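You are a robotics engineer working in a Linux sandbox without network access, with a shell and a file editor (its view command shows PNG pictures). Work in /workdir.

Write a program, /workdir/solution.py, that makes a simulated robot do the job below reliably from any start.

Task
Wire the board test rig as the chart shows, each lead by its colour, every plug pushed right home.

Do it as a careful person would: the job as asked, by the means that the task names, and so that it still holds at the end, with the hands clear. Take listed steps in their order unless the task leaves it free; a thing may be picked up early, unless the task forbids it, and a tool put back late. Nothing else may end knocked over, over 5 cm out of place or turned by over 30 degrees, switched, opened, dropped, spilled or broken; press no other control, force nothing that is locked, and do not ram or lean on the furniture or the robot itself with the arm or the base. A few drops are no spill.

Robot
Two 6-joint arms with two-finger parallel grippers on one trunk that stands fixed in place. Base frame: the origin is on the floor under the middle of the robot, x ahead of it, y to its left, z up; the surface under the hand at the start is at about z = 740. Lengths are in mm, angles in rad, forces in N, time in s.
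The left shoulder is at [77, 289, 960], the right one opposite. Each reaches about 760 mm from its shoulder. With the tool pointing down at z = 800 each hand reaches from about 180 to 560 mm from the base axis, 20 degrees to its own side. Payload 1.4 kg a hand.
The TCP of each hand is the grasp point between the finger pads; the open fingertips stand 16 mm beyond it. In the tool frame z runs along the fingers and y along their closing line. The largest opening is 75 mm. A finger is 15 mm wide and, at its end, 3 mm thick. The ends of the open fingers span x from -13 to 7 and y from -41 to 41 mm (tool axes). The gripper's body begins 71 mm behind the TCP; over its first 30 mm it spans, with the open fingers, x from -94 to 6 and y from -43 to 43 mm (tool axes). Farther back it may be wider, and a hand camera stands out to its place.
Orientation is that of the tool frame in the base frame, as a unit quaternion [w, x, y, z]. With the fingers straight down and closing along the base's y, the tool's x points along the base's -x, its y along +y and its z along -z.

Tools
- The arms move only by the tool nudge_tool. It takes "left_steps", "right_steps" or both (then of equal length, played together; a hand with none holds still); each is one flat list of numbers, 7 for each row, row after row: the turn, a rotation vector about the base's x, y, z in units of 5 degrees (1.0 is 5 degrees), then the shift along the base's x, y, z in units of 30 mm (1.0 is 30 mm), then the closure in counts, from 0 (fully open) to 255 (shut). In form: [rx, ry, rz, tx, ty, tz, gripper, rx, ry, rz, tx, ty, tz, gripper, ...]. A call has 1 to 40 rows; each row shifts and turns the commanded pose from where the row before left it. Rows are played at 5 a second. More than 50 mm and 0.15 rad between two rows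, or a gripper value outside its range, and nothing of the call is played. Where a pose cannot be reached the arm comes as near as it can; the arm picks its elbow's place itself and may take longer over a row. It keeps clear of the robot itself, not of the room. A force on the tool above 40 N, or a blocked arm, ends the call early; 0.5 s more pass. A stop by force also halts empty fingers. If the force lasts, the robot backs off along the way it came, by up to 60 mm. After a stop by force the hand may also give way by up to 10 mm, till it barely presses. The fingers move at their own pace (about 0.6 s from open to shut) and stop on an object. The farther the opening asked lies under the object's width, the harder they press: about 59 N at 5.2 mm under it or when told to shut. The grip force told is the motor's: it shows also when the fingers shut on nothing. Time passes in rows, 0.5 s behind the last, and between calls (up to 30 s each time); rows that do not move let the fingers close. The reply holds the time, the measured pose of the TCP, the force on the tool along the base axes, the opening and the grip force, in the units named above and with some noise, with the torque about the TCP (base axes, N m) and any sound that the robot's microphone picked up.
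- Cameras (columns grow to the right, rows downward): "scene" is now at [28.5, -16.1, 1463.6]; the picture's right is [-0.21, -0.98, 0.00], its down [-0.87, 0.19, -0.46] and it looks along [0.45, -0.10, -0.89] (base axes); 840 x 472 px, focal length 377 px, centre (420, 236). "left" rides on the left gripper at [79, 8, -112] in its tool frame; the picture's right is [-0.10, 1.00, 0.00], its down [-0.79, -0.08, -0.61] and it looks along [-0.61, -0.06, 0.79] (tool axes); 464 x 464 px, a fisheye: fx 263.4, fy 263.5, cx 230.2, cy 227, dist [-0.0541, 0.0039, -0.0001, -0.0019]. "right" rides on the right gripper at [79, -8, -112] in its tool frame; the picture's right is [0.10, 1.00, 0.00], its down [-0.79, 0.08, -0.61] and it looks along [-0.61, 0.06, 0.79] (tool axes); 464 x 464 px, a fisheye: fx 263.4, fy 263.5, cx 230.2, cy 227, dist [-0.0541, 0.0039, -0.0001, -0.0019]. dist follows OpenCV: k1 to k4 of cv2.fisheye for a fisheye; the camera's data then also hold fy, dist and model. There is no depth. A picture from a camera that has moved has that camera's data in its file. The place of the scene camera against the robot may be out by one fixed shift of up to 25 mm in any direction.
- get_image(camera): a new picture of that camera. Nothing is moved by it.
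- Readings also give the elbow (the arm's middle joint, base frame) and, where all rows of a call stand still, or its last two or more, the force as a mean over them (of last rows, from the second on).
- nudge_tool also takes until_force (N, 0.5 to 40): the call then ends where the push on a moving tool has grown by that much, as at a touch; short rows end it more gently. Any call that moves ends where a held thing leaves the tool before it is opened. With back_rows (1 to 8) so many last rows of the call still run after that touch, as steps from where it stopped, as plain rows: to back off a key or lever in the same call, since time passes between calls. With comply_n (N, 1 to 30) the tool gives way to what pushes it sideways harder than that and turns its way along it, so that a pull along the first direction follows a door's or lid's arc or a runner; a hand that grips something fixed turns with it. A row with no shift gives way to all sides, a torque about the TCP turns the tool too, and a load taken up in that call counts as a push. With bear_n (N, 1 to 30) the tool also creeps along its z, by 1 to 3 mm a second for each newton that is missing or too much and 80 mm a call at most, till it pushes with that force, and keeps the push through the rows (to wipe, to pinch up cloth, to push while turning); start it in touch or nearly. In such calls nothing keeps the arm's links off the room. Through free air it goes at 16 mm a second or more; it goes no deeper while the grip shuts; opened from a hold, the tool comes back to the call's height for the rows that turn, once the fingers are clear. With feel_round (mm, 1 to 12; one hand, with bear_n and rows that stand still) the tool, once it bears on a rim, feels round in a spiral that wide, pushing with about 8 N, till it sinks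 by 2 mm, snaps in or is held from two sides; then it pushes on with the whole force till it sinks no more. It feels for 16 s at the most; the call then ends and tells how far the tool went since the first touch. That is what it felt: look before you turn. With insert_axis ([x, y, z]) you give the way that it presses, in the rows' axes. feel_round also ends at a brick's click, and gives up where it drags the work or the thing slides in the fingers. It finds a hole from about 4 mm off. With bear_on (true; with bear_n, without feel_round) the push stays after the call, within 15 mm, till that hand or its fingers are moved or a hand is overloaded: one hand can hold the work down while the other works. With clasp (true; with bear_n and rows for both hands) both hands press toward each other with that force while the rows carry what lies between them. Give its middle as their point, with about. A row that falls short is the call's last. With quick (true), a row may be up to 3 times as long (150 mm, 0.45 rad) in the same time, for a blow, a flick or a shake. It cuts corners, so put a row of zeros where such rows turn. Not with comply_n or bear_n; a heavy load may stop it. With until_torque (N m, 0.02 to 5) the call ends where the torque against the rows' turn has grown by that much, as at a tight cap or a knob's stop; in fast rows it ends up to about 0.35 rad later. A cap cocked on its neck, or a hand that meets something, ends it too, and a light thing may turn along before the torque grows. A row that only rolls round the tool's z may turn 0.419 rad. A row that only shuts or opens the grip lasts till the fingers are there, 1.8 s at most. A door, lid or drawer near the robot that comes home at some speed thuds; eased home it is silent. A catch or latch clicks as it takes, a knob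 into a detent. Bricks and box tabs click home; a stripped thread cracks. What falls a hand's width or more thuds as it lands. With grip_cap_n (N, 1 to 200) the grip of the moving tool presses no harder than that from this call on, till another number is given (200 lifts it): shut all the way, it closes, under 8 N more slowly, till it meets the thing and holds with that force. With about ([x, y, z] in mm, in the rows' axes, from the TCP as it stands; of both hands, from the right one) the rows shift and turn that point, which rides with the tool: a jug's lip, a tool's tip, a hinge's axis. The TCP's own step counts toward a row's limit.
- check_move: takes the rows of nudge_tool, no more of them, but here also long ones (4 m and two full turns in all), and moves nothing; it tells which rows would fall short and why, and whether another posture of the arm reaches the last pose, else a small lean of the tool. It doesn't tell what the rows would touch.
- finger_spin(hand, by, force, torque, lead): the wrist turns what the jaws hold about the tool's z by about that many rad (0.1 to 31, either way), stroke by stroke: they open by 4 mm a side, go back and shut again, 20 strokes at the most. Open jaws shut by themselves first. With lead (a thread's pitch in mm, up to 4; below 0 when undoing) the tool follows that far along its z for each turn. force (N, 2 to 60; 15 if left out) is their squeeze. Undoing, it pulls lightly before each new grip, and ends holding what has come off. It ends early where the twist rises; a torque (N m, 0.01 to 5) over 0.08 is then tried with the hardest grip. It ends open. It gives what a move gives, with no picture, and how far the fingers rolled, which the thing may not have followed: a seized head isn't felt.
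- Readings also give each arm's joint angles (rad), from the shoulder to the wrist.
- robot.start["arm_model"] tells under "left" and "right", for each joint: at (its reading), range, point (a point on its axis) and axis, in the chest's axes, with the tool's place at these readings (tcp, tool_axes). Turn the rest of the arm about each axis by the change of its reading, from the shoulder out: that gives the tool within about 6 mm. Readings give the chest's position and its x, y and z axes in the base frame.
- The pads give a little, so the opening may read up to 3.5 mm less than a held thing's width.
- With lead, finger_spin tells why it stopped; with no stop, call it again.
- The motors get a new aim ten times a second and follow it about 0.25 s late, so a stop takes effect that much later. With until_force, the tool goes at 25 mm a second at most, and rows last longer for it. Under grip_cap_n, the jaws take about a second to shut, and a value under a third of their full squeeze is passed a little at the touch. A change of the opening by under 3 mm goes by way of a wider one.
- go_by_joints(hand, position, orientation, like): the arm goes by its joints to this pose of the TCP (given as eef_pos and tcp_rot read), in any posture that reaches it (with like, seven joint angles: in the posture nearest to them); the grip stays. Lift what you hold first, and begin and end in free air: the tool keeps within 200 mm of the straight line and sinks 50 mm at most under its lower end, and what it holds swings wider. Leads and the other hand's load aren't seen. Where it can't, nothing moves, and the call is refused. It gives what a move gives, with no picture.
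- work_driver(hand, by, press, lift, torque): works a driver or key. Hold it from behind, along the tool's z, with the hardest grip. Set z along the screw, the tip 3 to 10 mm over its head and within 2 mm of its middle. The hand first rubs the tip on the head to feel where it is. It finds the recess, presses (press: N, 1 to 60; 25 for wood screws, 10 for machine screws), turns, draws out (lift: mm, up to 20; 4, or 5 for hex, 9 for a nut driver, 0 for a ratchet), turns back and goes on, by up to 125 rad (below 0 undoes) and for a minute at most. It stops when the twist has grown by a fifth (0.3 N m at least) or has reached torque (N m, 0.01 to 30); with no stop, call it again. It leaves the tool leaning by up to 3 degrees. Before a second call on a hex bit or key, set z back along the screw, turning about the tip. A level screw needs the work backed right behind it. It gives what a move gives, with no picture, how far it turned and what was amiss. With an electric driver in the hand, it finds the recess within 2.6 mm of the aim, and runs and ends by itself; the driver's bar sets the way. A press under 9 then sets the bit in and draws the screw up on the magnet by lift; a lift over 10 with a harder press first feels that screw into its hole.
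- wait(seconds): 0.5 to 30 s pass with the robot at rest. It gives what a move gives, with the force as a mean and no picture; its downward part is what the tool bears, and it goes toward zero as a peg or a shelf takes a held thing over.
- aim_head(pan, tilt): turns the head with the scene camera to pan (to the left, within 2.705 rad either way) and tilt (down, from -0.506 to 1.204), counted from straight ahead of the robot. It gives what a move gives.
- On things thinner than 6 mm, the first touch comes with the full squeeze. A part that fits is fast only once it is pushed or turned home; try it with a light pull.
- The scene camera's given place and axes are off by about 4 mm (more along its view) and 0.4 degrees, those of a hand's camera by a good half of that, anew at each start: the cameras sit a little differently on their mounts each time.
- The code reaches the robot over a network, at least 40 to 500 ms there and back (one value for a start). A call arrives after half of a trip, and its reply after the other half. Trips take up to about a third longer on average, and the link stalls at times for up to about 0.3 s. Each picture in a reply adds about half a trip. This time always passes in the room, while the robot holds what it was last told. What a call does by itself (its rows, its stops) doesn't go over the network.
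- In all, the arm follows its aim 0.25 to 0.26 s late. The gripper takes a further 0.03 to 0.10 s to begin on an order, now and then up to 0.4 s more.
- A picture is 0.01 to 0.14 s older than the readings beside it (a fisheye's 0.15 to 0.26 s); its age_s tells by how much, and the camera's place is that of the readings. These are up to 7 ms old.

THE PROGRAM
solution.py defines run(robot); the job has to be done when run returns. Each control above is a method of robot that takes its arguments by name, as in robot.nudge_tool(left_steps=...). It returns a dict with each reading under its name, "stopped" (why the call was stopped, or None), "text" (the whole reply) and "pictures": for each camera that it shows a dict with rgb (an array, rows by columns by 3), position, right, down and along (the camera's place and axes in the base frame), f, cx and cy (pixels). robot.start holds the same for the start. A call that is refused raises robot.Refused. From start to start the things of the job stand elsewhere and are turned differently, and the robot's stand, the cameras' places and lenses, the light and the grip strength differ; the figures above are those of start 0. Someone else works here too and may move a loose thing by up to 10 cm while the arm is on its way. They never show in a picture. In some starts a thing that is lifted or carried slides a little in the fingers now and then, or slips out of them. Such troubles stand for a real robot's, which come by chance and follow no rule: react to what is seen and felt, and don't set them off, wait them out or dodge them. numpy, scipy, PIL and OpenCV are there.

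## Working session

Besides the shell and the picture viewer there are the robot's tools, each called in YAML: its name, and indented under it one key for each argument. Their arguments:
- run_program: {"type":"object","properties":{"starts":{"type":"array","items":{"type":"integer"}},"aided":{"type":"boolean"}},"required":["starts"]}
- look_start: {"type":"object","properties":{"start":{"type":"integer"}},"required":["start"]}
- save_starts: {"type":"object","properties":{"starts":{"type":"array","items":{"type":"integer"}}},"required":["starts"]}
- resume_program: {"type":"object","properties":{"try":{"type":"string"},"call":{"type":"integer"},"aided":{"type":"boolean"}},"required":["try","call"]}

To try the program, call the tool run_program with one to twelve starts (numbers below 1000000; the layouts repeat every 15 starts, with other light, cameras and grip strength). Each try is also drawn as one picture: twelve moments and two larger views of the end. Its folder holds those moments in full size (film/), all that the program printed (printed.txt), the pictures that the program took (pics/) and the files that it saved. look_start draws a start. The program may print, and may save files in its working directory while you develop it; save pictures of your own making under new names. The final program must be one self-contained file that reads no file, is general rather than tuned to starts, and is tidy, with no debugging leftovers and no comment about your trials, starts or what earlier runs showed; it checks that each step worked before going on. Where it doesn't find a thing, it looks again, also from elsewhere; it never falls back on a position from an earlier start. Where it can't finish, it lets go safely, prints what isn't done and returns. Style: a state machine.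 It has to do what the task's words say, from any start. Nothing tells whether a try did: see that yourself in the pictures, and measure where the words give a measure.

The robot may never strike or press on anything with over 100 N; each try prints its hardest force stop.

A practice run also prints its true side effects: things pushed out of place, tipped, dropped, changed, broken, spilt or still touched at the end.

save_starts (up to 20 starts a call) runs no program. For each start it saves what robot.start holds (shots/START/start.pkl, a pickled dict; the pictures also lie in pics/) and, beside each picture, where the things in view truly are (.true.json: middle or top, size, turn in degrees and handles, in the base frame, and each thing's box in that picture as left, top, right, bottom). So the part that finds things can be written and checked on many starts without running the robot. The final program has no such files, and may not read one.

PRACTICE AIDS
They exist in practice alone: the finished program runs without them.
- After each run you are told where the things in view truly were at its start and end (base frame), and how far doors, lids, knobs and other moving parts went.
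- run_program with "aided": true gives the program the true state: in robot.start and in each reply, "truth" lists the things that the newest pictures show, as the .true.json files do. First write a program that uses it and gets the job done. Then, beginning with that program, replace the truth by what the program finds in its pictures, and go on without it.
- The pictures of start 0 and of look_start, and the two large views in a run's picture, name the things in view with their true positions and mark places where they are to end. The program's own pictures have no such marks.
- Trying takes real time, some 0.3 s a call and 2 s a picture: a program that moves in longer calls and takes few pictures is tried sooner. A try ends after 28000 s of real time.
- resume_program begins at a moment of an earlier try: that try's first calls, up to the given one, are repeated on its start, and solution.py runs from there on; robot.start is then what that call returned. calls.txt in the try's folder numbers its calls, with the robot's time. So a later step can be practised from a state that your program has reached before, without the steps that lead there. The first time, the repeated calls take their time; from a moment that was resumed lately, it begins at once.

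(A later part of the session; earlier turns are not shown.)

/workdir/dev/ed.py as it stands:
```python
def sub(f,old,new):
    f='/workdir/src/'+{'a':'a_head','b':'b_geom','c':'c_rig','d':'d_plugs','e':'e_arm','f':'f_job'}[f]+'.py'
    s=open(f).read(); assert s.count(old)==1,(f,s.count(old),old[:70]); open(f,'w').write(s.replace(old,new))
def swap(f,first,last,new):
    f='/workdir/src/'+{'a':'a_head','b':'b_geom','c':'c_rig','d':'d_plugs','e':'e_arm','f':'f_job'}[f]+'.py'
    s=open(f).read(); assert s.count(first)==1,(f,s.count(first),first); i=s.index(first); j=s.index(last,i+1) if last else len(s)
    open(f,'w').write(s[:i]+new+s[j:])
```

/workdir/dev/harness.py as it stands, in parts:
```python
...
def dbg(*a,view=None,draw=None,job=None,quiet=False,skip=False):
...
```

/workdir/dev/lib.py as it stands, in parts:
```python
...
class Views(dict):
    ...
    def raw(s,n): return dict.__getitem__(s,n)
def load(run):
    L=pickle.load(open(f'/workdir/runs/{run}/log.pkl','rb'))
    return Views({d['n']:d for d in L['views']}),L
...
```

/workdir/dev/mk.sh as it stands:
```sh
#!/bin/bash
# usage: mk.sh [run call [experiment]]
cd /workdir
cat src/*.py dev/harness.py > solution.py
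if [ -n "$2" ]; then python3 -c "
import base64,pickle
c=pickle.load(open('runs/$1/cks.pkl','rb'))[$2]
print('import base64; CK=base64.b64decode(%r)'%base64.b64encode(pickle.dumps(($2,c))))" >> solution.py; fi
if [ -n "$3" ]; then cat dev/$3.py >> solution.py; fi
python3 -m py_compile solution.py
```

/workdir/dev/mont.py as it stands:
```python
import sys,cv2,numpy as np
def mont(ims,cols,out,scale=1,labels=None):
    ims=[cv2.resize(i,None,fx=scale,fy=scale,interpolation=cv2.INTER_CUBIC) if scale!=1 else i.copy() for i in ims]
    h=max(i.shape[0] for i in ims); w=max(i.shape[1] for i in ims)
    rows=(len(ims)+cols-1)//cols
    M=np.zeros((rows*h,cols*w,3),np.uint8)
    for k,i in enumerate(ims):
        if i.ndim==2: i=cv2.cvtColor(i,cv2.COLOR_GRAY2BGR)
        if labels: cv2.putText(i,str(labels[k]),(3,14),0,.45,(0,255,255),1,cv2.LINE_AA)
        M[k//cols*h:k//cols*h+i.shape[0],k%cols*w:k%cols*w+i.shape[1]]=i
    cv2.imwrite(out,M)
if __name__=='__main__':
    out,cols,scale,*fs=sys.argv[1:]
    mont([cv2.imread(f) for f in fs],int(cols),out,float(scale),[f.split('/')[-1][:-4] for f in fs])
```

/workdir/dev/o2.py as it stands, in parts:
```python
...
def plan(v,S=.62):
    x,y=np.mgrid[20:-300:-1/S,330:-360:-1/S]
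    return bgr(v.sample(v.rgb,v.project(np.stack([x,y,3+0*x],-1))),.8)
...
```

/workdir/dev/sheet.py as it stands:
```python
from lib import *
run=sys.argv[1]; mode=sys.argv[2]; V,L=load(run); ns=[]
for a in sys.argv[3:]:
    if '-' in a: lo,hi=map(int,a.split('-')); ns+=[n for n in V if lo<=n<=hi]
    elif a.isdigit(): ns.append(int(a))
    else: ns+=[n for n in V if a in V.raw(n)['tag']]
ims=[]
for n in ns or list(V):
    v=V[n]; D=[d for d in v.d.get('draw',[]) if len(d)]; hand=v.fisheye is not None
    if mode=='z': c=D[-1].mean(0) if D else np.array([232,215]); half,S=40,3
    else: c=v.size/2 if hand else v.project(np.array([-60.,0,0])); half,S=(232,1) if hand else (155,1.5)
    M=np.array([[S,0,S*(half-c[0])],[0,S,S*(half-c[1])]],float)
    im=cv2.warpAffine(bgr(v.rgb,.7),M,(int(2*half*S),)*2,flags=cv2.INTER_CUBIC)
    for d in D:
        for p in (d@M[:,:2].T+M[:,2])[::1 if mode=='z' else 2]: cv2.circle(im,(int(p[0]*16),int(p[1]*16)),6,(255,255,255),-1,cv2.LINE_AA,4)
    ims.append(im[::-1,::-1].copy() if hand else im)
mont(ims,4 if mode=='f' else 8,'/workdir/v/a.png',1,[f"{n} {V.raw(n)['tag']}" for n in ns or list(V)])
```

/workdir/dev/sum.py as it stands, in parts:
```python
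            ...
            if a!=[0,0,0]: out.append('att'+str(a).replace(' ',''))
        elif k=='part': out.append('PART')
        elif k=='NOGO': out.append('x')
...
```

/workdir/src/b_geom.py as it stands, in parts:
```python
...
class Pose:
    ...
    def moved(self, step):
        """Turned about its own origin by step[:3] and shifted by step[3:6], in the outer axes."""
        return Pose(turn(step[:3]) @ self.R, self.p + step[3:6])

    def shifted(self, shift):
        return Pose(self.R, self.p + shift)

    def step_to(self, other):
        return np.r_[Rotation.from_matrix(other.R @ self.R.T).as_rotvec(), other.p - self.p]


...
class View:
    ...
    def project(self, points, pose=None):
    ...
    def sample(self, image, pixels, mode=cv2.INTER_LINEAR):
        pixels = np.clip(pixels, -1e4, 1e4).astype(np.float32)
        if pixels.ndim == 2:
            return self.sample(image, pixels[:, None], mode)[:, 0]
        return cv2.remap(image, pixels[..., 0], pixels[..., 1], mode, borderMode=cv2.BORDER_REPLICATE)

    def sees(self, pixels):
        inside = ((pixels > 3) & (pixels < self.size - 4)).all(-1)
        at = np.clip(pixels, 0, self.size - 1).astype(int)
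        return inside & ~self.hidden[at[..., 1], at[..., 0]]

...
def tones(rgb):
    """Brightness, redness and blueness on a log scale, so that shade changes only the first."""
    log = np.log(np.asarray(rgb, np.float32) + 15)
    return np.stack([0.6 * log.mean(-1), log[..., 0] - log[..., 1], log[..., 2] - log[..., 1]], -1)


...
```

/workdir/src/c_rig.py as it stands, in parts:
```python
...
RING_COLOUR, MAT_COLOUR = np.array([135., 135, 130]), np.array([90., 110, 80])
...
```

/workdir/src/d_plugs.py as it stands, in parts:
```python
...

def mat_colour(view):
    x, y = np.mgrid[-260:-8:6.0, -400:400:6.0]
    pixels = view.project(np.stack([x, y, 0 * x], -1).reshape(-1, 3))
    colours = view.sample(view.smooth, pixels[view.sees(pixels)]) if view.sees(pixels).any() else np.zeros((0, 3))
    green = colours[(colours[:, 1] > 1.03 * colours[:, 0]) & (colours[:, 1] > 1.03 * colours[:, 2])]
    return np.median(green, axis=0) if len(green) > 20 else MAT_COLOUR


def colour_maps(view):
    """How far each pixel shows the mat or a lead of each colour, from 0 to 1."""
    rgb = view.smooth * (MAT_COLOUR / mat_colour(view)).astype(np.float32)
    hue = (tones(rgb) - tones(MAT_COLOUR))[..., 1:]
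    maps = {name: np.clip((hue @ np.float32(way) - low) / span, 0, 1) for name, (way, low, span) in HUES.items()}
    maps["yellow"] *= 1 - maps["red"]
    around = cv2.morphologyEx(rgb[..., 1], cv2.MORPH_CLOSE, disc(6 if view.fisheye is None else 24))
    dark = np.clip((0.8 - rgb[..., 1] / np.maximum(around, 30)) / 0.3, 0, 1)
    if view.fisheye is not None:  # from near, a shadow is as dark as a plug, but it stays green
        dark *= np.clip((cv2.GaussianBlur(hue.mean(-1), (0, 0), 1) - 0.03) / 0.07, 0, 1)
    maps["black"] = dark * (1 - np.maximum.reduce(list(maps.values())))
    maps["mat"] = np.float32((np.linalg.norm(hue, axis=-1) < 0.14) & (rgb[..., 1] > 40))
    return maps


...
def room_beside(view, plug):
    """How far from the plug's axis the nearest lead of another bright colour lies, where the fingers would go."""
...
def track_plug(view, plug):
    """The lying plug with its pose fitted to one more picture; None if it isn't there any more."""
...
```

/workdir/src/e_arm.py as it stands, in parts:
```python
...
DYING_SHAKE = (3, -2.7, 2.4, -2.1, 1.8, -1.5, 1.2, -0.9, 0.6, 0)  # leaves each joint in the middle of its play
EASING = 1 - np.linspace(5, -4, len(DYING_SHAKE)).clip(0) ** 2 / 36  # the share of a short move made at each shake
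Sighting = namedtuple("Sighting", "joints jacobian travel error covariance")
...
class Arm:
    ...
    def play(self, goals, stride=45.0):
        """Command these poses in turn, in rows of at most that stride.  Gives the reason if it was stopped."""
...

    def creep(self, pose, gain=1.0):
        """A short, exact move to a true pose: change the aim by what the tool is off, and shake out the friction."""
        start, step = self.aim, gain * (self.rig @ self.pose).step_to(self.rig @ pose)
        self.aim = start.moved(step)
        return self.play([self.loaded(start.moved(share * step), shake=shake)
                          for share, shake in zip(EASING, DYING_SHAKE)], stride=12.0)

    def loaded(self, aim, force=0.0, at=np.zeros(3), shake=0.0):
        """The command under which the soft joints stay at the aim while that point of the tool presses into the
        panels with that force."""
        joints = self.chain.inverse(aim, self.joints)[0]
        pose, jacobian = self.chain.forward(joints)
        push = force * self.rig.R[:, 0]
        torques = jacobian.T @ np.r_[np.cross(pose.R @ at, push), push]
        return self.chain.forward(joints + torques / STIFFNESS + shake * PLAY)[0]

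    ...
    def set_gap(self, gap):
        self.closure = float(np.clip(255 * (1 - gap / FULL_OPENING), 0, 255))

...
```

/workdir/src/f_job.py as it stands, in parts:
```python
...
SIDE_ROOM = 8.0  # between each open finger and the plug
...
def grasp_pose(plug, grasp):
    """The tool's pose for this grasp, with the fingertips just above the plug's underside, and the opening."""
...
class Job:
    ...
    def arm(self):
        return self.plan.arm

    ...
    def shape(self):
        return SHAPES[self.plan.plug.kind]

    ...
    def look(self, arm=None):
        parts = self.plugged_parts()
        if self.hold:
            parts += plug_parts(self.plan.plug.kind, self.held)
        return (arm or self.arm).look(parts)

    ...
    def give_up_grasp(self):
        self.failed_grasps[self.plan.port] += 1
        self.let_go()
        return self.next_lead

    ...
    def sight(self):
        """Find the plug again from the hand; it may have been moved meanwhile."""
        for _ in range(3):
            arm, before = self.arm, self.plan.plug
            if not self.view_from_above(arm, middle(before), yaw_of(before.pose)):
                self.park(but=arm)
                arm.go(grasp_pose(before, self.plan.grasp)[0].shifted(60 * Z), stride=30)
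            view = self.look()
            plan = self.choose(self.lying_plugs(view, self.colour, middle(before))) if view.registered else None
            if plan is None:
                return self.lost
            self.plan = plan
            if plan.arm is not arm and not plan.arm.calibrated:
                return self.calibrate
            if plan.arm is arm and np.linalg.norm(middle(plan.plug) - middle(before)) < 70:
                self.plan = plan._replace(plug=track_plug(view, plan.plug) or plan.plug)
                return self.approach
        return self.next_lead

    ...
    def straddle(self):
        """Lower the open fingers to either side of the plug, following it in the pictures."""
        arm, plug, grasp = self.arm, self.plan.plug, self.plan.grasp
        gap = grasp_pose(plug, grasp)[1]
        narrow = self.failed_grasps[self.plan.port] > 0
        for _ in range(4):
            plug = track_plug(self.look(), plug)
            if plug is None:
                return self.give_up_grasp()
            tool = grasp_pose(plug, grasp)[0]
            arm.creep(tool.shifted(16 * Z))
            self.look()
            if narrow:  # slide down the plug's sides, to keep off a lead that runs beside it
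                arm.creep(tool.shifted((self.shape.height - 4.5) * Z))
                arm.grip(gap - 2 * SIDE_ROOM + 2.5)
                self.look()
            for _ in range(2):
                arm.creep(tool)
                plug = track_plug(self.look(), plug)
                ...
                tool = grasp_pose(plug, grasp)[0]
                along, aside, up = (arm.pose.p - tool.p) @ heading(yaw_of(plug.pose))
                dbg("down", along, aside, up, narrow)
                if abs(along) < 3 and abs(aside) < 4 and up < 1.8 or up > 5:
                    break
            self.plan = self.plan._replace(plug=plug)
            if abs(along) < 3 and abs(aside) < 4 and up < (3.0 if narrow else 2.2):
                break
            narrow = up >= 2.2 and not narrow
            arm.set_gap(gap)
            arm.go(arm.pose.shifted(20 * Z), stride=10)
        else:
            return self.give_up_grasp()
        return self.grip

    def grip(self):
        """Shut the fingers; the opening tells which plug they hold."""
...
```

View /workdir/v/a.png

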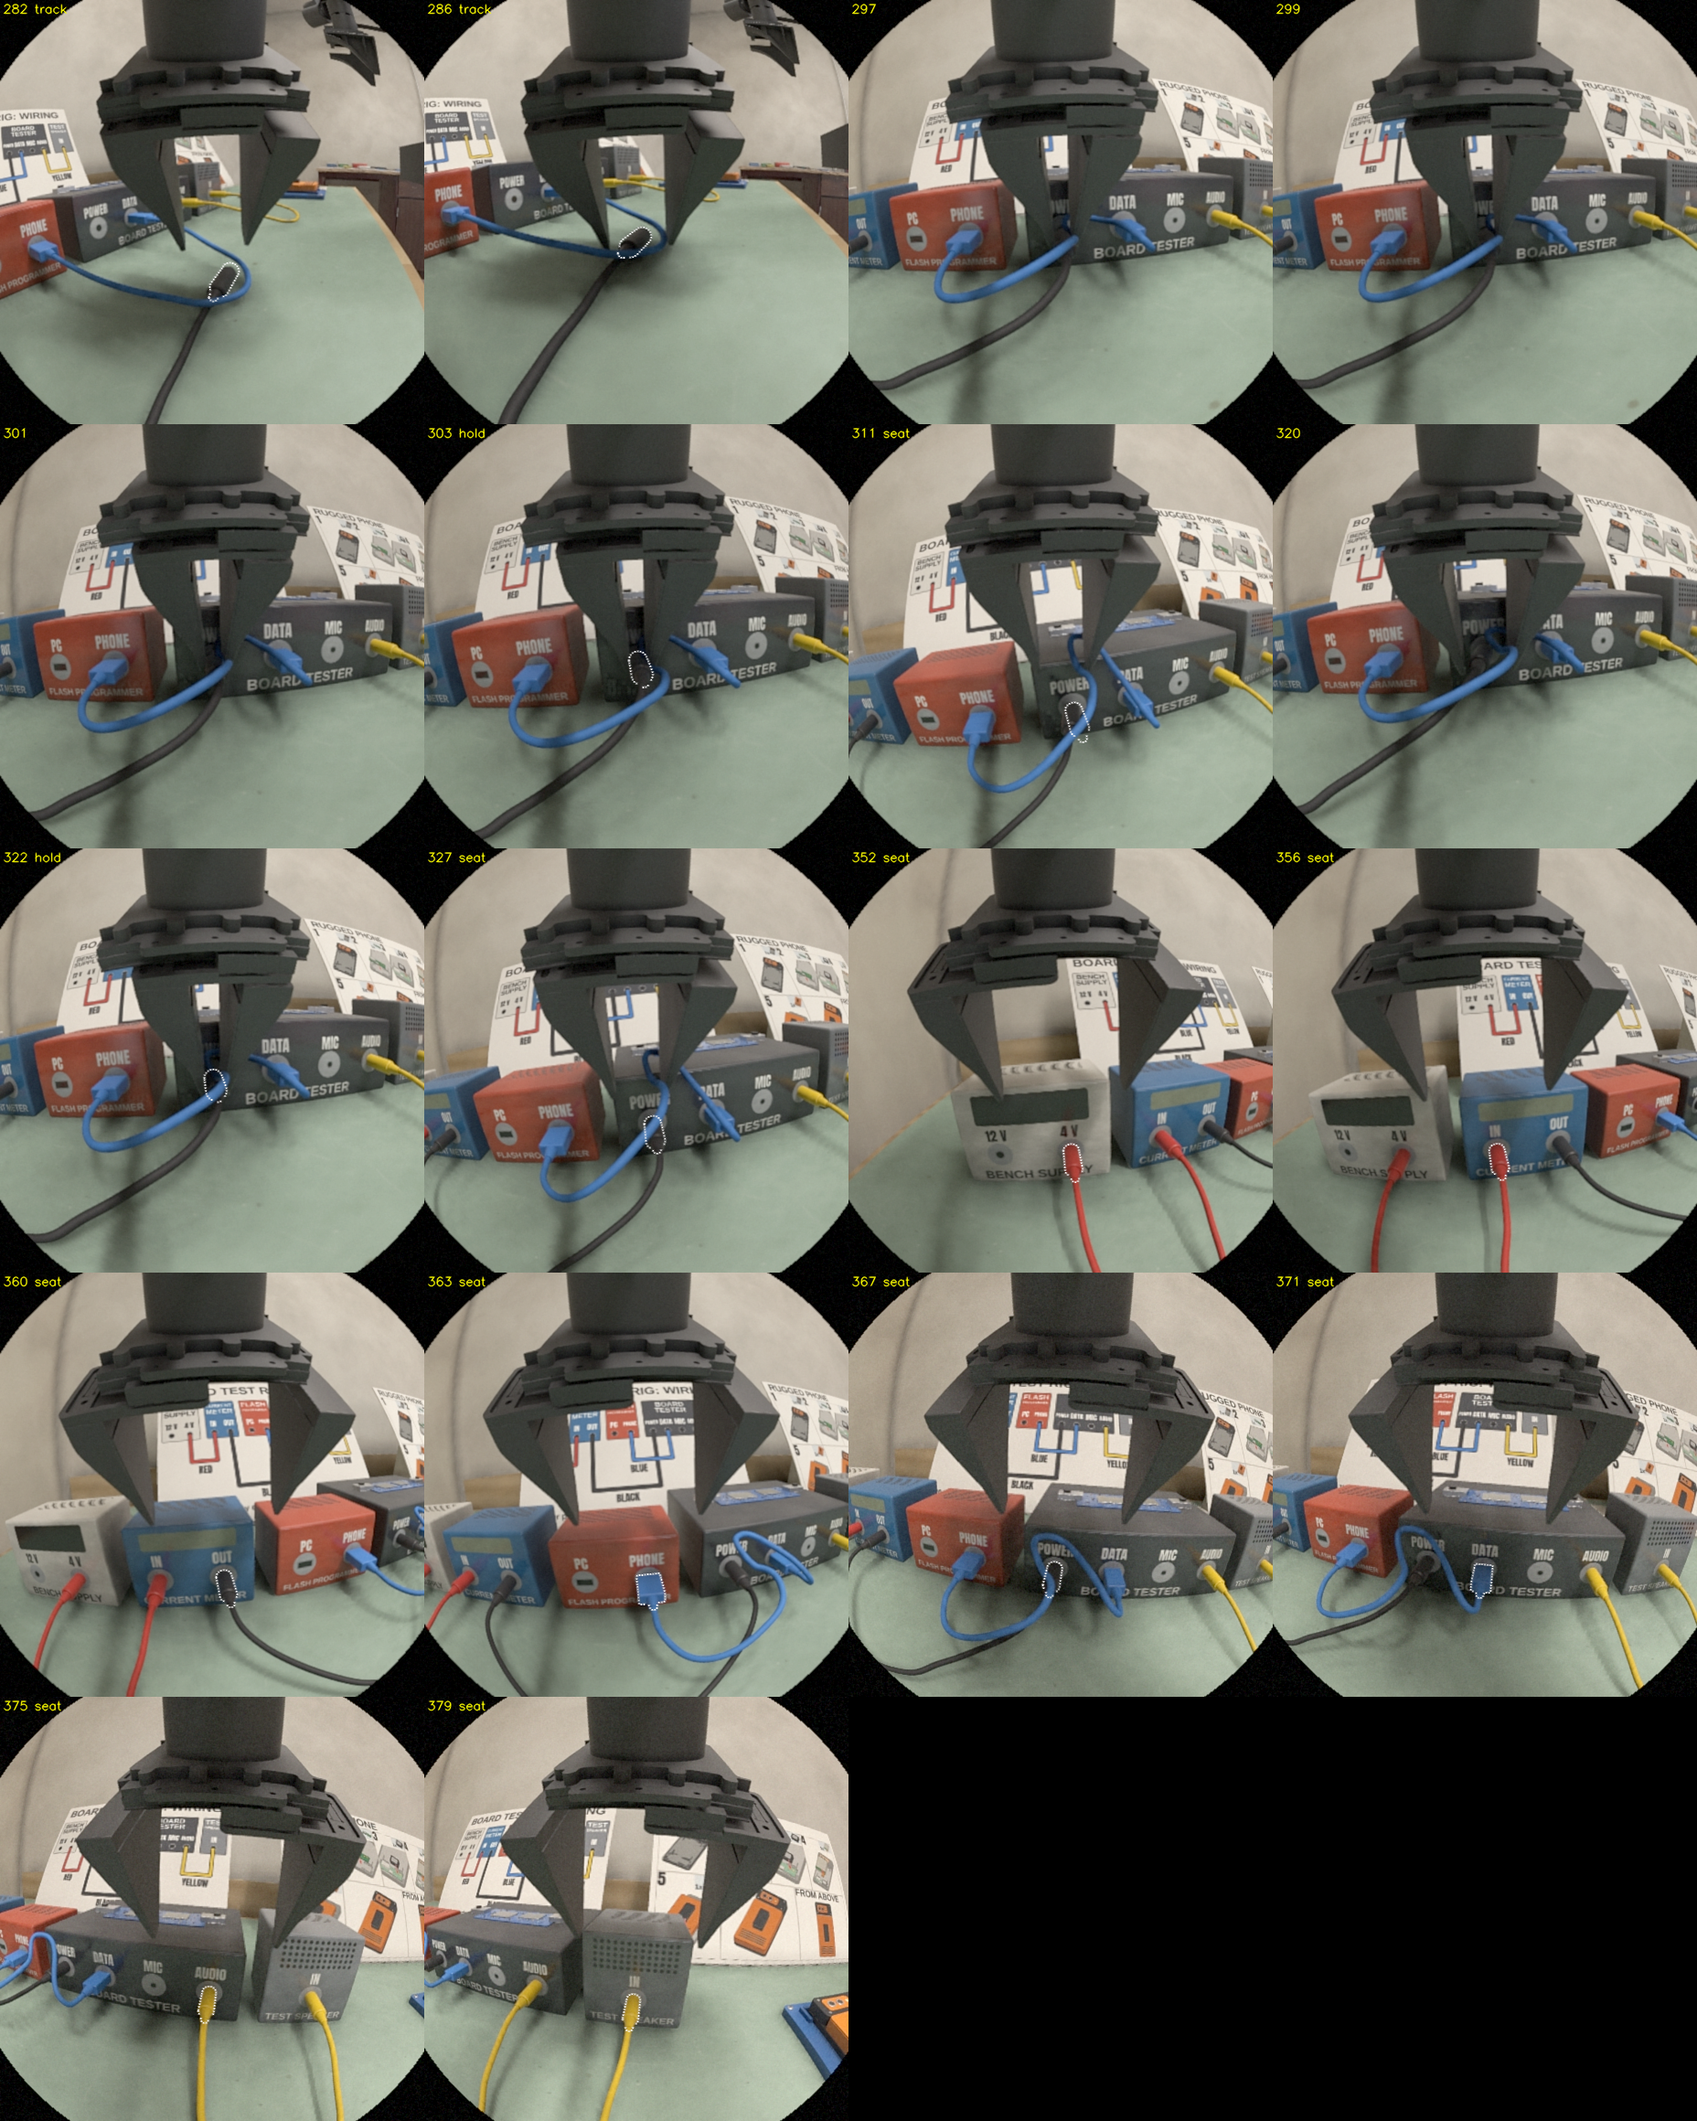

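```bash
cd /workdir; awk '$1>=228 && $1<=282' runs/028_start117/dbg.txt | grep "plugs\|room\|plan\|NOGO" | cut -c1-150; cd dev; python3 sheet.py 028_start117 f 230-240 270-280 | tail -1; cp ../v/a.png ../v/b.png; python3 sheet.py 028_start115 f 0-8 94 137 218
```

```text
 233   271 plugs black [barrel [-107.  -73.] -68 0.69] [barrel [-122.  -74.] -43 0.53]
 233   271 room black [29.  3.]
 238   275 plugs black [barrel [-107.  -72.] -68 0.72] [barrel [-122.  -72.] -41 0.55]
 240   275 plan left meter OUT [39.  0.  0.] 17 True
 273   320 plugs black [barrel [-134.  -77.] -81 0.52]
 273   320 room black [8.]
 278   324 plugs black [barrel [-133.  -82.] -84 0.66]
 280   324 plan left tester POWER [39. 24.  0.] 17 True
```

View /workdir/v/b.png

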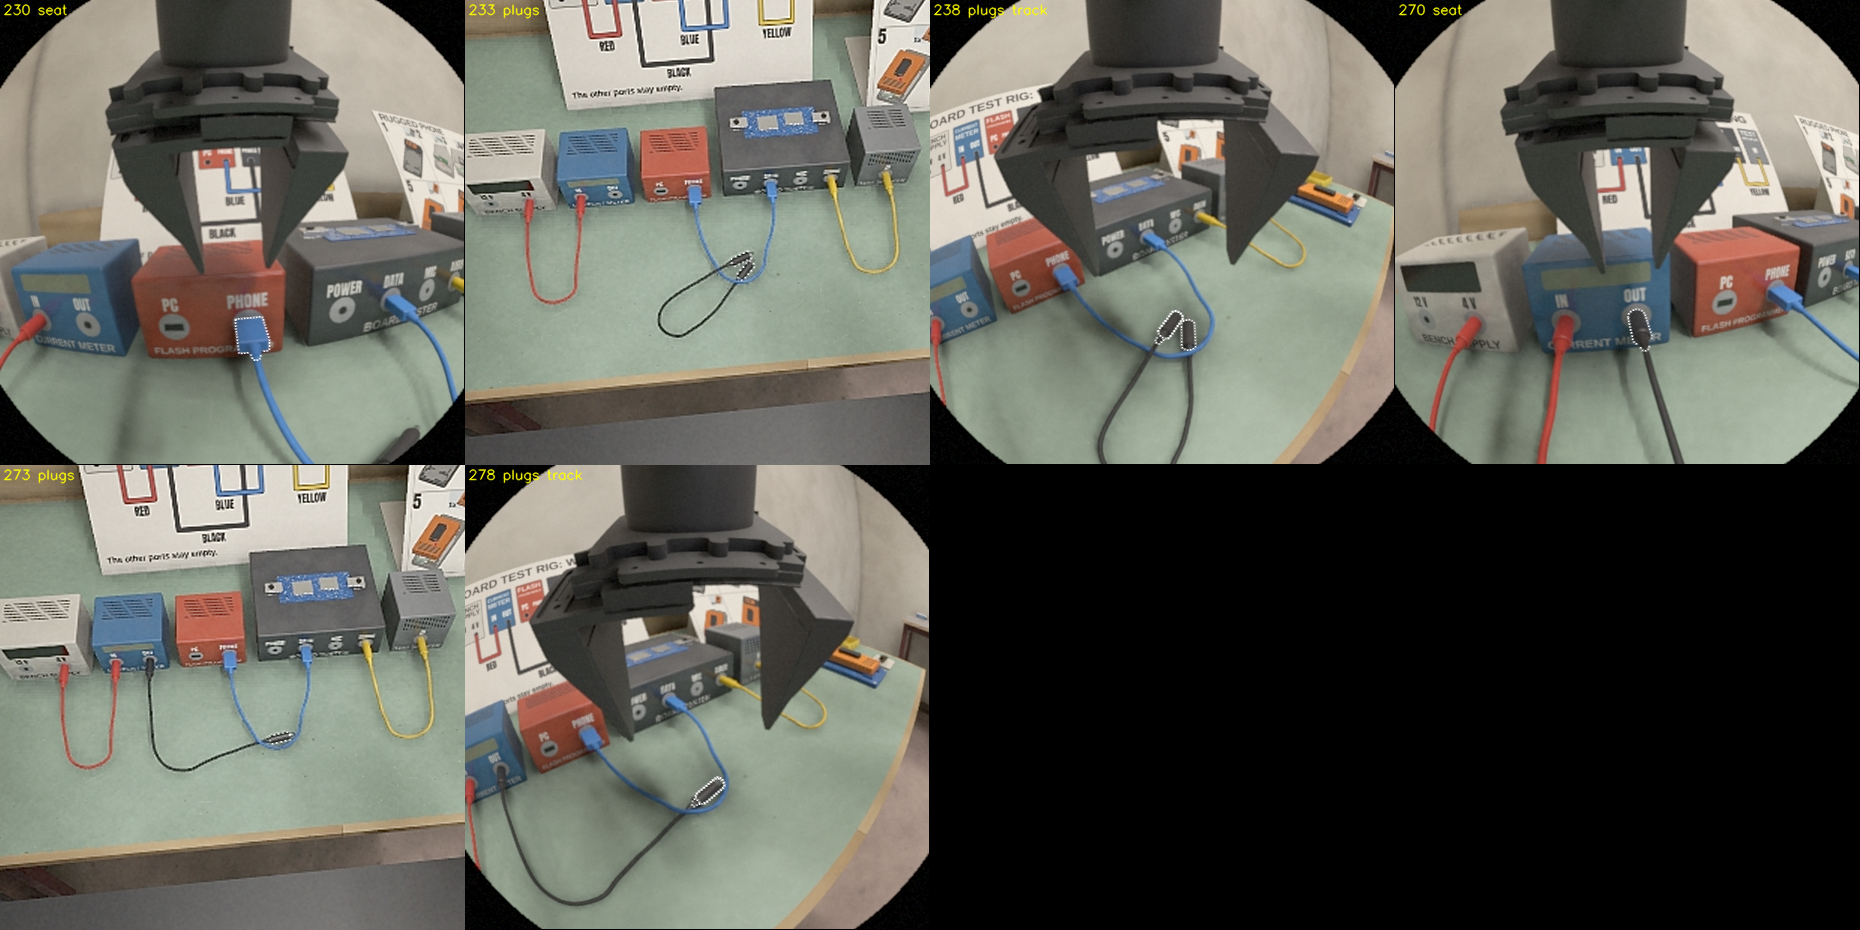

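View /workdir/v/a.png

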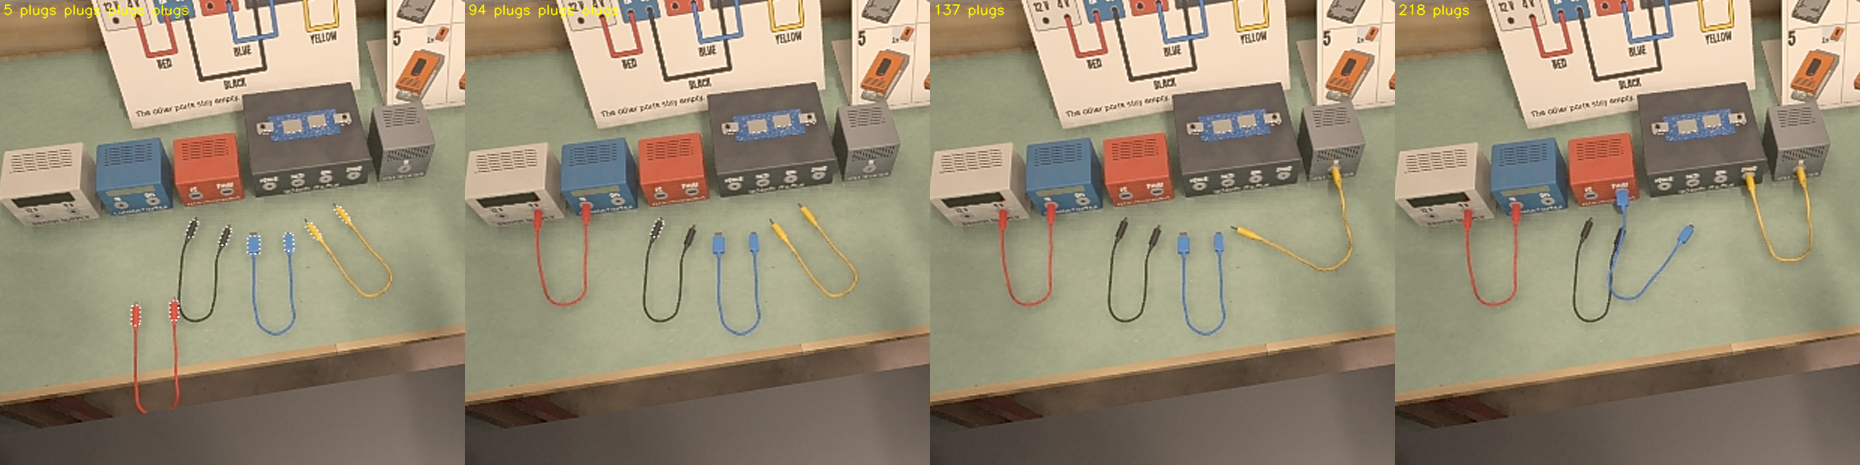

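```bash
cd /workdir/dev; cat > y4.py <<'E'
from lib import *
def new(view):
    x, y = np.mgrid[-200:-8:6.0, -380:380:6.0]
    pixels = view.project(np.stack([x, y, 0 * x], -1).reshape(-1, 3))
    pixels = pixels[view.sees(pixels)]
    return np.median(view.sample(view.smooth, pixels), axis=0) if len(pixels) > 20 else MAT_COLOUR
import os
for run in sorted(os.listdir('/workdir/runs')):
    if run[:3] not in('027','028'): continue
    V,L=load(run); out={}
    for n in V:
        d=V.raw(n)
        if 'plugs' in d['tag'] or 'track' in d['tag'] and n%3==0:
            v=V[n]; a,b=mat_colour(v),new(v)
            out.setdefault(d.get('hand','scene'),[]).append(np.r_[np.abs(tones(a)-tones(b)),b[1]/b[0],b[1]/b[2]])
    print(run,*[f'{k[0]} {np.array(o)[:,:3].max(0)} g/r {np.array(o)[:,3].min():.2f}' for k,o in out.items()])
E
python3 y4.py
```

```text
027_start16 s [0.01 0.01 0.  ] g/r 1.15 l [0.07 0.04 0.02] g/r 1.07 r [0.04 0.03 0.01] g/r 1.08
027_start17 s [0.   0.01 0.01] g/r 1.09 l [0.05 0.03 0.02] g/r 1.07 r [0.03 0.02 0.04] g/r 1.12
027_start18 s [0.   0.01 0.  ] g/r 1.08 l [0.03 0.03 0.01] g/r 1.08 r [0.02 0.02 0.01] g/r 1.07
027_start19 s [0.   0.01 0.  ] g/r 1.08 l [0.07 0.03 0.02] g/r 1.01 r [0.03 0.03 0.02] g/r 1.04
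027_start22 s [0.02 0.01 0.  ] g/r 1.08 l [0.04 0.03 0.03] g/r 1.09
027_start26 s [0.01 0.01 0.  ] g/r 1.10 l [0.03 0.03 0.02] g/r 1.10 r [0.04 0.04 0.01] g/r 1.08
027_start30 s [0.01 0.01 0.01] g/r 1.07 l [0.02 0.02 0.01] g/r 1.04 r [0.03 0.03 0.02] g/r 1.02
027_start7 s [0.01 0.01 0.  ] g/r 1.14 l [0.02 0.05 0.01] g/r 1.06
028_start107 s [0.01 0.01 0.01] g/r 1.05 l [0.03 0.01 0.02] g/r 1.04 r [0.02 0.03 0.04] g/r 1.05
028_start110 s [0.   0.01 0.  ] g/r 1.08 l [0.02 0.03 0.01] g/r 1.05 r [0.03 0.03 0.02] g/r 1.10
028_start111 s [0.   0.01 0.  ] g/r 1.04 l [0.02 0.03 0.01] g/r 1.03 r [0.03 0.04 0.04] g/r 1.07
028_start113 s [0.   0.01 0.01] g/r 1.06 l [0.03 0.03 0.03] g/r 1.08 r [0.01 0.02 0.02] g/r 1.07
028_start114 s [0.01 0.01 0.  ] g/r 1.12 l [0.02 0.02 0.02] g/r 1.08 r [0.04 0.04 0.01] g/r 1.00
028_start115 s [0.04 0.07 0.15] g/r 1.00 l [0.07 0.05 0.01] g/r 1.03 r [0.03 0.04 0.01] g/r 1.03
028_start117 s [0.01 0.01 0.  ] g/r 1.13 l [0.04 0.04 0.02] g/r 1.09 r [0.01 0.02 0.01] g/r 1.09
028_start118 s [0.   0.01 0.  ] g/r 1.10 l [0.02 0.02 0.01] g/r 1.09 r [0.04 0.03 0.03] g/r 1.12
```

```bash
cd /workdir/dev; python3 - <<'E'
s=open('y4.py').read()
a=s.index('def new'); b=s.index('import os')
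s=s[:a]+'''def new(view):
    x, y = np.mgrid[-260:-8:6.0, -400:400:6.0]
    pixels = view.project(np.stack([x, y, 0 * x], -1).reshape(-1, 3))
    if view.sees(pixels).sum() < 40:
        return MAT_COLOUR
    colours = view.sample(view.smooth, pixels[view.sees(pixels)])
    green = -tones(colours)[:, 1:].sum(1)
    return np.median(colours[green > np.percentile(green, 75) - 0.08], axis=0)
'''+s[b:]
s=s.replace("if run[:3] not in('027','028')","if run[:3] not in('028',) and run[-2:] not in ('t7','19','30')or run<'027'")
open('y4.py','w').write(s)
E
python3 y4.py
```

```text
027_start19 s [0. 0. 0.] g/r 1.09 l [0.02 0.02 0.04] g/r 1.03 r [0.01 0.01 0.02] g/r 1.06
027_start30 s [0. 0. 0.] g/r 1.08 l [0.01 0.01 0.  ] g/r 1.06 r [0.01 0.01 0.02] g/r 1.04
027_start7 s [0.   0.   0.01] g/r 1.15 l [0.01 0.01 0.01] g/r 1.12
028_start107 s [0. 0. 0.] g/r 1.06 l [0.   0.   0.01] g/r 1.05 r [0.01 0.02 0.03] g/r 1.07
028_start110 s [0. 0. 0.] g/r 1.09 l [0.   0.   0.01] g/r 1.08 r [0.01 0.01 0.02] g/r 1.12
028_start111 s [0.   0.   0.01] g/r 1.05 l [0.   0.01 0.01] g/r 1.06 r [0.01 0.01 0.01] g/r 1.11
028_start113 s [0. 0. 0.] g/r 1.06 l [0.01 0.02 0.01] g/r 1.09 r [0.   0.01 0.01] g/r 1.09
028_start114 s [0. 0. 0.] g/r 1.12 l [0.   0.   0.01] g/r 1.10 r [0.01 0.01 0.02] g/r 1.05
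028_start115 s [0.04 0.07 0.16] g/r 1.01 l [0.01 0.01 0.02] g/r 1.07 r [0.   0.01 0.04] g/r 1.07
028_start117 s [0. 0. 0.] g/r 1.14 l [0.   0.   0.01] g/r 1.11 r [0.01 0.01 0.01] g/r 1.11
028_start118 s [0. 0. 0.] g/r 1.11 l [0.   0.01 0.  ] g/r 1.11 r [0.01 0.01 0.02] g/r 1.13
```

```bash
cd /workdir/dev; cat > e_tmp.py <<'E'
from ed import *
swap('d','def mat_colour','def colour_maps','''def mat_colour(view):
    """The colour of the greenest part of the bench before the panels."""
    x, y = np.mgrid[-260:-8:6.0, -400:400:6.0]
    pixels = view.project(np.stack([x, y, 0 * x], -1).reshape(-1, 3))
    if view.sees(pixels).sum() < 40:
        return MAT_COLOUR
    colours = view.sample(view.smooth, pixels[view.sees(pixels)])
    green = -tones(colours)[:, 1:].sum(1)
    return np.median(colours[green > np.percentile(green, 75) - 0.08], axis=0)


''')
sub('e','''np.linspace(5, -4, len(DYING_SHAKE)).clip(0) ** 2 / 36''','''np.linspace(7, -2, len(DYING_SHAKE)).clip(0) ** 2 / 64''')
swap('e','    def creep(','    def loaded(','''    def creep(self, pose, gain=1.0, hop=0.0):
        """A short, exact move to a true pose: change the aim by what the tool is off, and shake out the friction.
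        With a hop it begins that much higher, which keeps the shaking off the bench."""
        start, step = self.aim, gain * (self.rig @ self.pose).step_to(self.rig @ pose)
        self.aim = start.moved(step)
        return self.play([self.loaded(start.moved(share * step).shifted((1 - share) * hop * Z), shake=shake)
                          for share, shake in zip(EASING, DYING_SHAKE)], stride=12.0)

''')
sub('f','''        self.look()
        arm.set_gap(gap)
        arm.creep(low)
''','''        self.look()
        arm.set_gap(gap - 2 * SIDE_ROOM + 6)
        arm.creep(low)
''')
swap('f','''        narrow = self.failed_grasps[self.plan.port] > 0
''','''                plug = track_plug(self.look(), plug)
                if plug is None:
                    return self.give_up_grasp()
                tool = grasp_pose(plug, grasp)[0]
                along''','''        snug = gap - 2 * SIDE_ROOM + 2.5
        narrow = self.failed_grasps[self.plan.port] > 0
        for attempt in range(4):
            view = self.look()
            plug = track_plug(view, plug)
            if plug is None:
                return self.give_up_grasp()
            dbg("beside", room_beside(view, plug), gap)
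            narrow |= attempt == 0 and room_beside(view, plug) < gap / 2 + 3
            tool = grasp_pose(plug, grasp)[0]
            arm.set_gap(gap if not narrow else snug if self.shape.round else snug + 3.5)
            arm.creep(tool.shifted(16 * Z))
            self.look()
            if narrow:  # slide down the plug's sides, to keep off a lead that runs beside it
                arm.creep(tool.shifted((self.shape.height - 4.5) * Z))
                arm.grip(snug)
                self.look()
            for hop in (0, 0 if narrow else 8):
                arm.creep(tool, hop=hop)
''')
sub('f','''            narrow = up >= 2.2 and not narrow
            arm.set_gap(gap)
''','''            narrow = up >= 2.2 and not narrow
''')
s=open('sum.py').read()
s=s.replace("        elif k=='part':","        elif k=='beside' and float(w[3])<float(w[4])/2+3: out.append('n')\n        elif k=='part':")
open('sum.py','w').write(s)
E
python3 e_tmp.py; python3 -c "
import pickle; c=pickle.load(open('/workdir/runs/028_start117/cks.pkl','rb')); print([(k,v[0]) for k,v in c.items() if 225<k<285])"; ./mk.sh 028_start117 270
```

```text
[(226, 'release'), (230, 'next_lead'), (235, 'calibrate'), (240, 'approach'), (241, 'straddle'), (246, 'grip'), (251, 'carry'), (254, 'aim'), (261, 'touch'), (263, 'push'), (266, 'release'), (270, 'next_lead'), (275, 'calibrate'), (280, 'approach'), (281, 'straddle')]
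```

resume_program:
  try: "028_start117"
  call: 270

```text
start 117: the program ran to its end; ended at 404 s after 81 calls; force stops 0; side effects: none; picture: runs/029_start117/film.png
truly, at the start (base frame, mm): red lead middle [342.0, 159.0, 743.0]; red plug middle [435.0, 173.0, 746.0], turned -99.0 degrees; red plug middle [426.0, 118.0, 746.0], turned -99.0 degrees; black lead middle [275.0, 36.0, 743.0]; black plug middle [363.0, 69.0, 746.0], turned -87.0 degrees; black plug middle [365.0, 12.0, 746.0], turned -88.0 degrees; blue lead middle [380.0, 47.0, 742.0]; blue plug middle [472.0, 64.0, 744.0], turned -98.0 degrees; blue plug middle [463.0, 8.0, 744.0], turned -98.0 degrees; yellow lead middle [366.0, -133.0, 743.0]; yellow plug middle [459.0, -114.0, 745.0], turned -95.0 degrees; yellow plug middle [454.0, -169.0, 745.0], turned -95.0 degrees; orange back cover middle [416.0, -500.0, 768.0], turned -90.0 degrees
truly, at the end (base frame, mm): red lead middle [413.0, 212.0, 758.0]; red plug middle [501.0, 250.0, 770.0], turned -90.0 degrees; red plug middle [501.0, 175.0, 771.0], turned -90.0 degrees; black lead middle [425.0, 31.0, 760.0]; black plug middle [500.0, 124.0, 770.0], turned -89.0 degrees; black plug middle [501.0, -62.0, 770.0], turned -90.0 degrees; blue lead middle [415.0, -50.0, 758.0]; blue plug middle [501.0, 7.0, 770.0], turned -90.0 degrees; blue plug middle [499.0, -108.0, 770.0], turned -91.0 degrees; yellow lead middle [414.0, -243.0, 758.0]; yellow plug middle [503.0, -200.0, 770.0], turned -90.0 degrees; yellow plug middle [503.0, -285.0, 770.0], turned -90.0 degrees; orange back cover middle [416.0, -500.0, 768.0], turned -90.0 degrees; rugged phone middle [435.0, -500.0, 759.0], turned -90.0 degrees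; burnt port board middle [365.0, -640.0, 756.0], turned -90.0 degrees; board rest middle [365.0, -640.0, 746.0], turned -90.0 degrees
All leads are plugged in and home.
```

```bash
cd /workdir; python3 dev/sum.py 029; grep "beside\|down\|gap\|hold\|seat" runs/029_start117/dbg.txt | cut -c1-130; cd dev; python3 sheet.py 029_start117 f 288-303 | tail -1
```

```text
029:117 | 280 L:POWER[39,24,0] n d * || 351 calls 404s 
 282   328 beside 0.00 35.37
 289   337 down 0.66 0.55 2.10 True
 291   340 down 1.84 1.14 0.66 True
 292   342 gap 10.40
 293   342 hold [-0.    0.43 -1.33  1.01 -0.08  0.31] 0.90 wide [-1.33  0.01  0.59] 0.81
 296   344 hold [-0.    0.49  0.04  0.21 -0.11  0.76] 0.81 wide [-0.49 -0.01  1.16] 0.88
 300   348 hold [-0.    0.11  0.    0.08 -0.09  0.34] 0.50 wide [7.01 0.25 0.66] 0.64
 317   375 seat tester POWER [ 0.96  0.06 -0.  ] share 0.65
 321   378 seat supply 4 V [ 0.73 -0.29  0.03] share 1.00
 325   381 seat meter IN [ 0.9  -0.16  0.02] share 1.00
 329   383 seat meter OUT [ 0.51 -0.11  0.01] share 0.92
 333   386 seat programmer PHONE [-0.48 -0.07  0.  ] share 1.00
 338   394 seat tester POWER [1.38 0.05 0.  ] share 0.73
 342   396 seat tester DATA [-0.7   0.18 -0.  ] share 1.00
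 346   399 seat tester AUDIO [ 0.87 -0.09 -0.  ] share 1.00
 350   401 seat speaker IN [ 0.76  0.06 -0.  ] share 1.00
```

View /workdir/v/a.png

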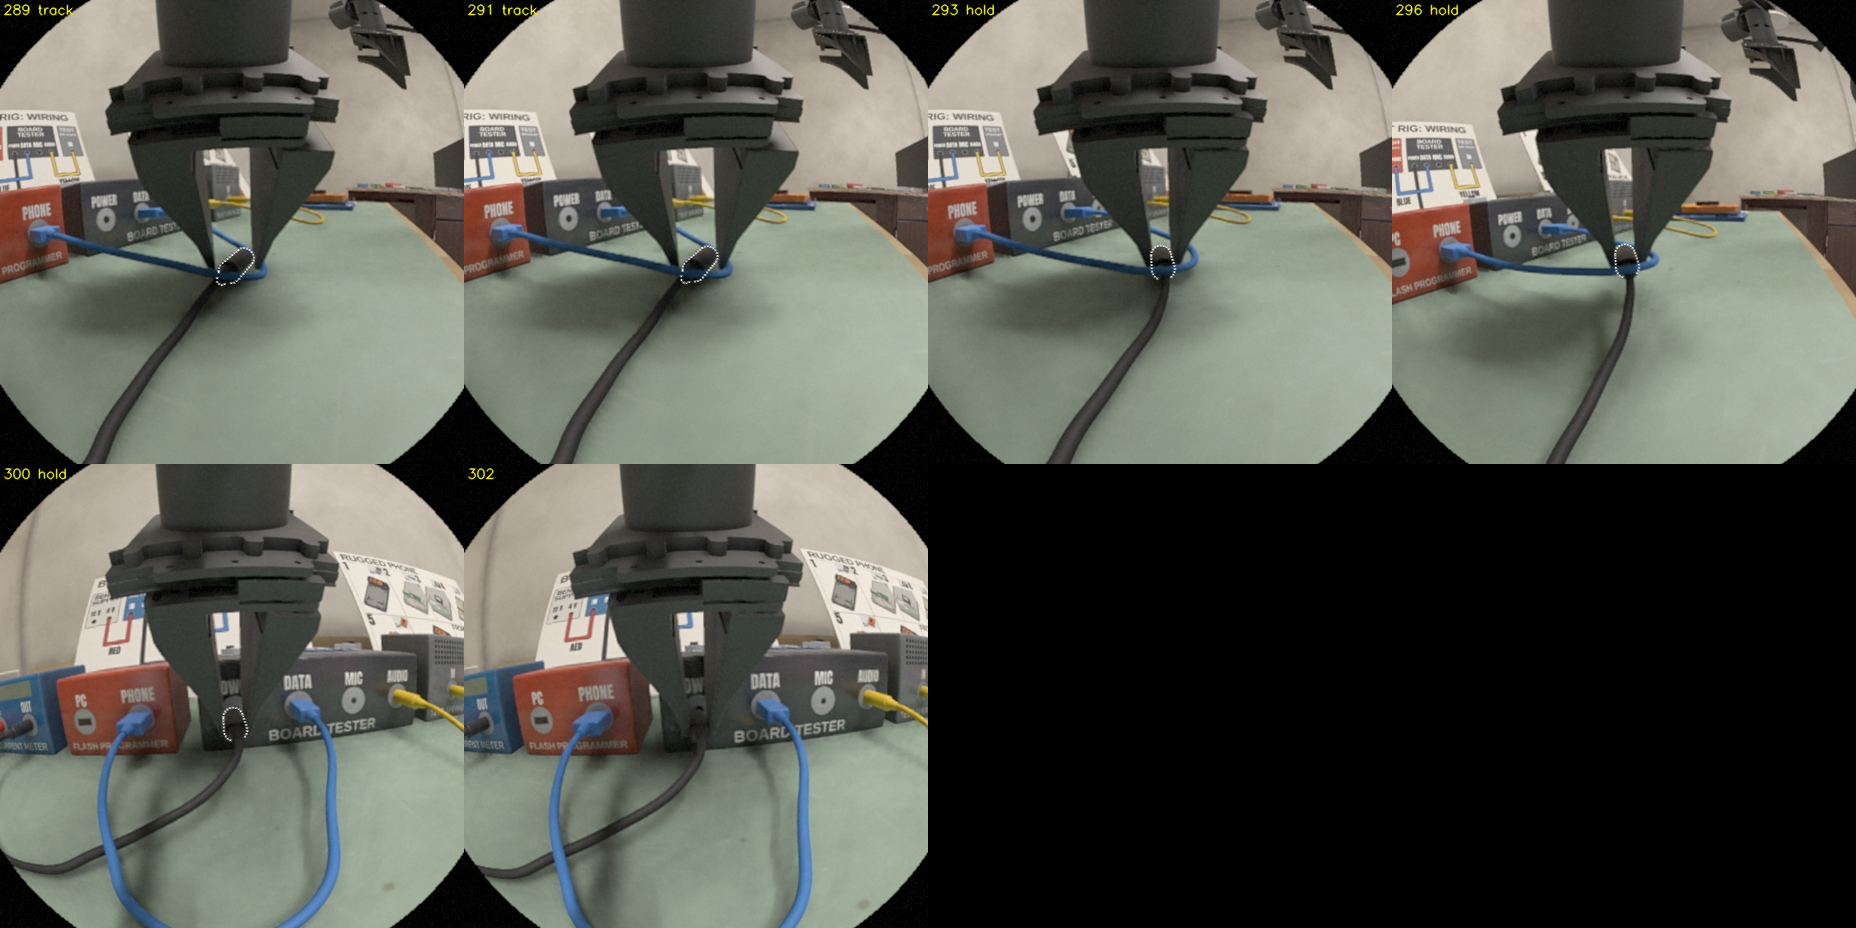

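```bash
cd /workdir; dev/mk.sh
```

```text
(no output)
```

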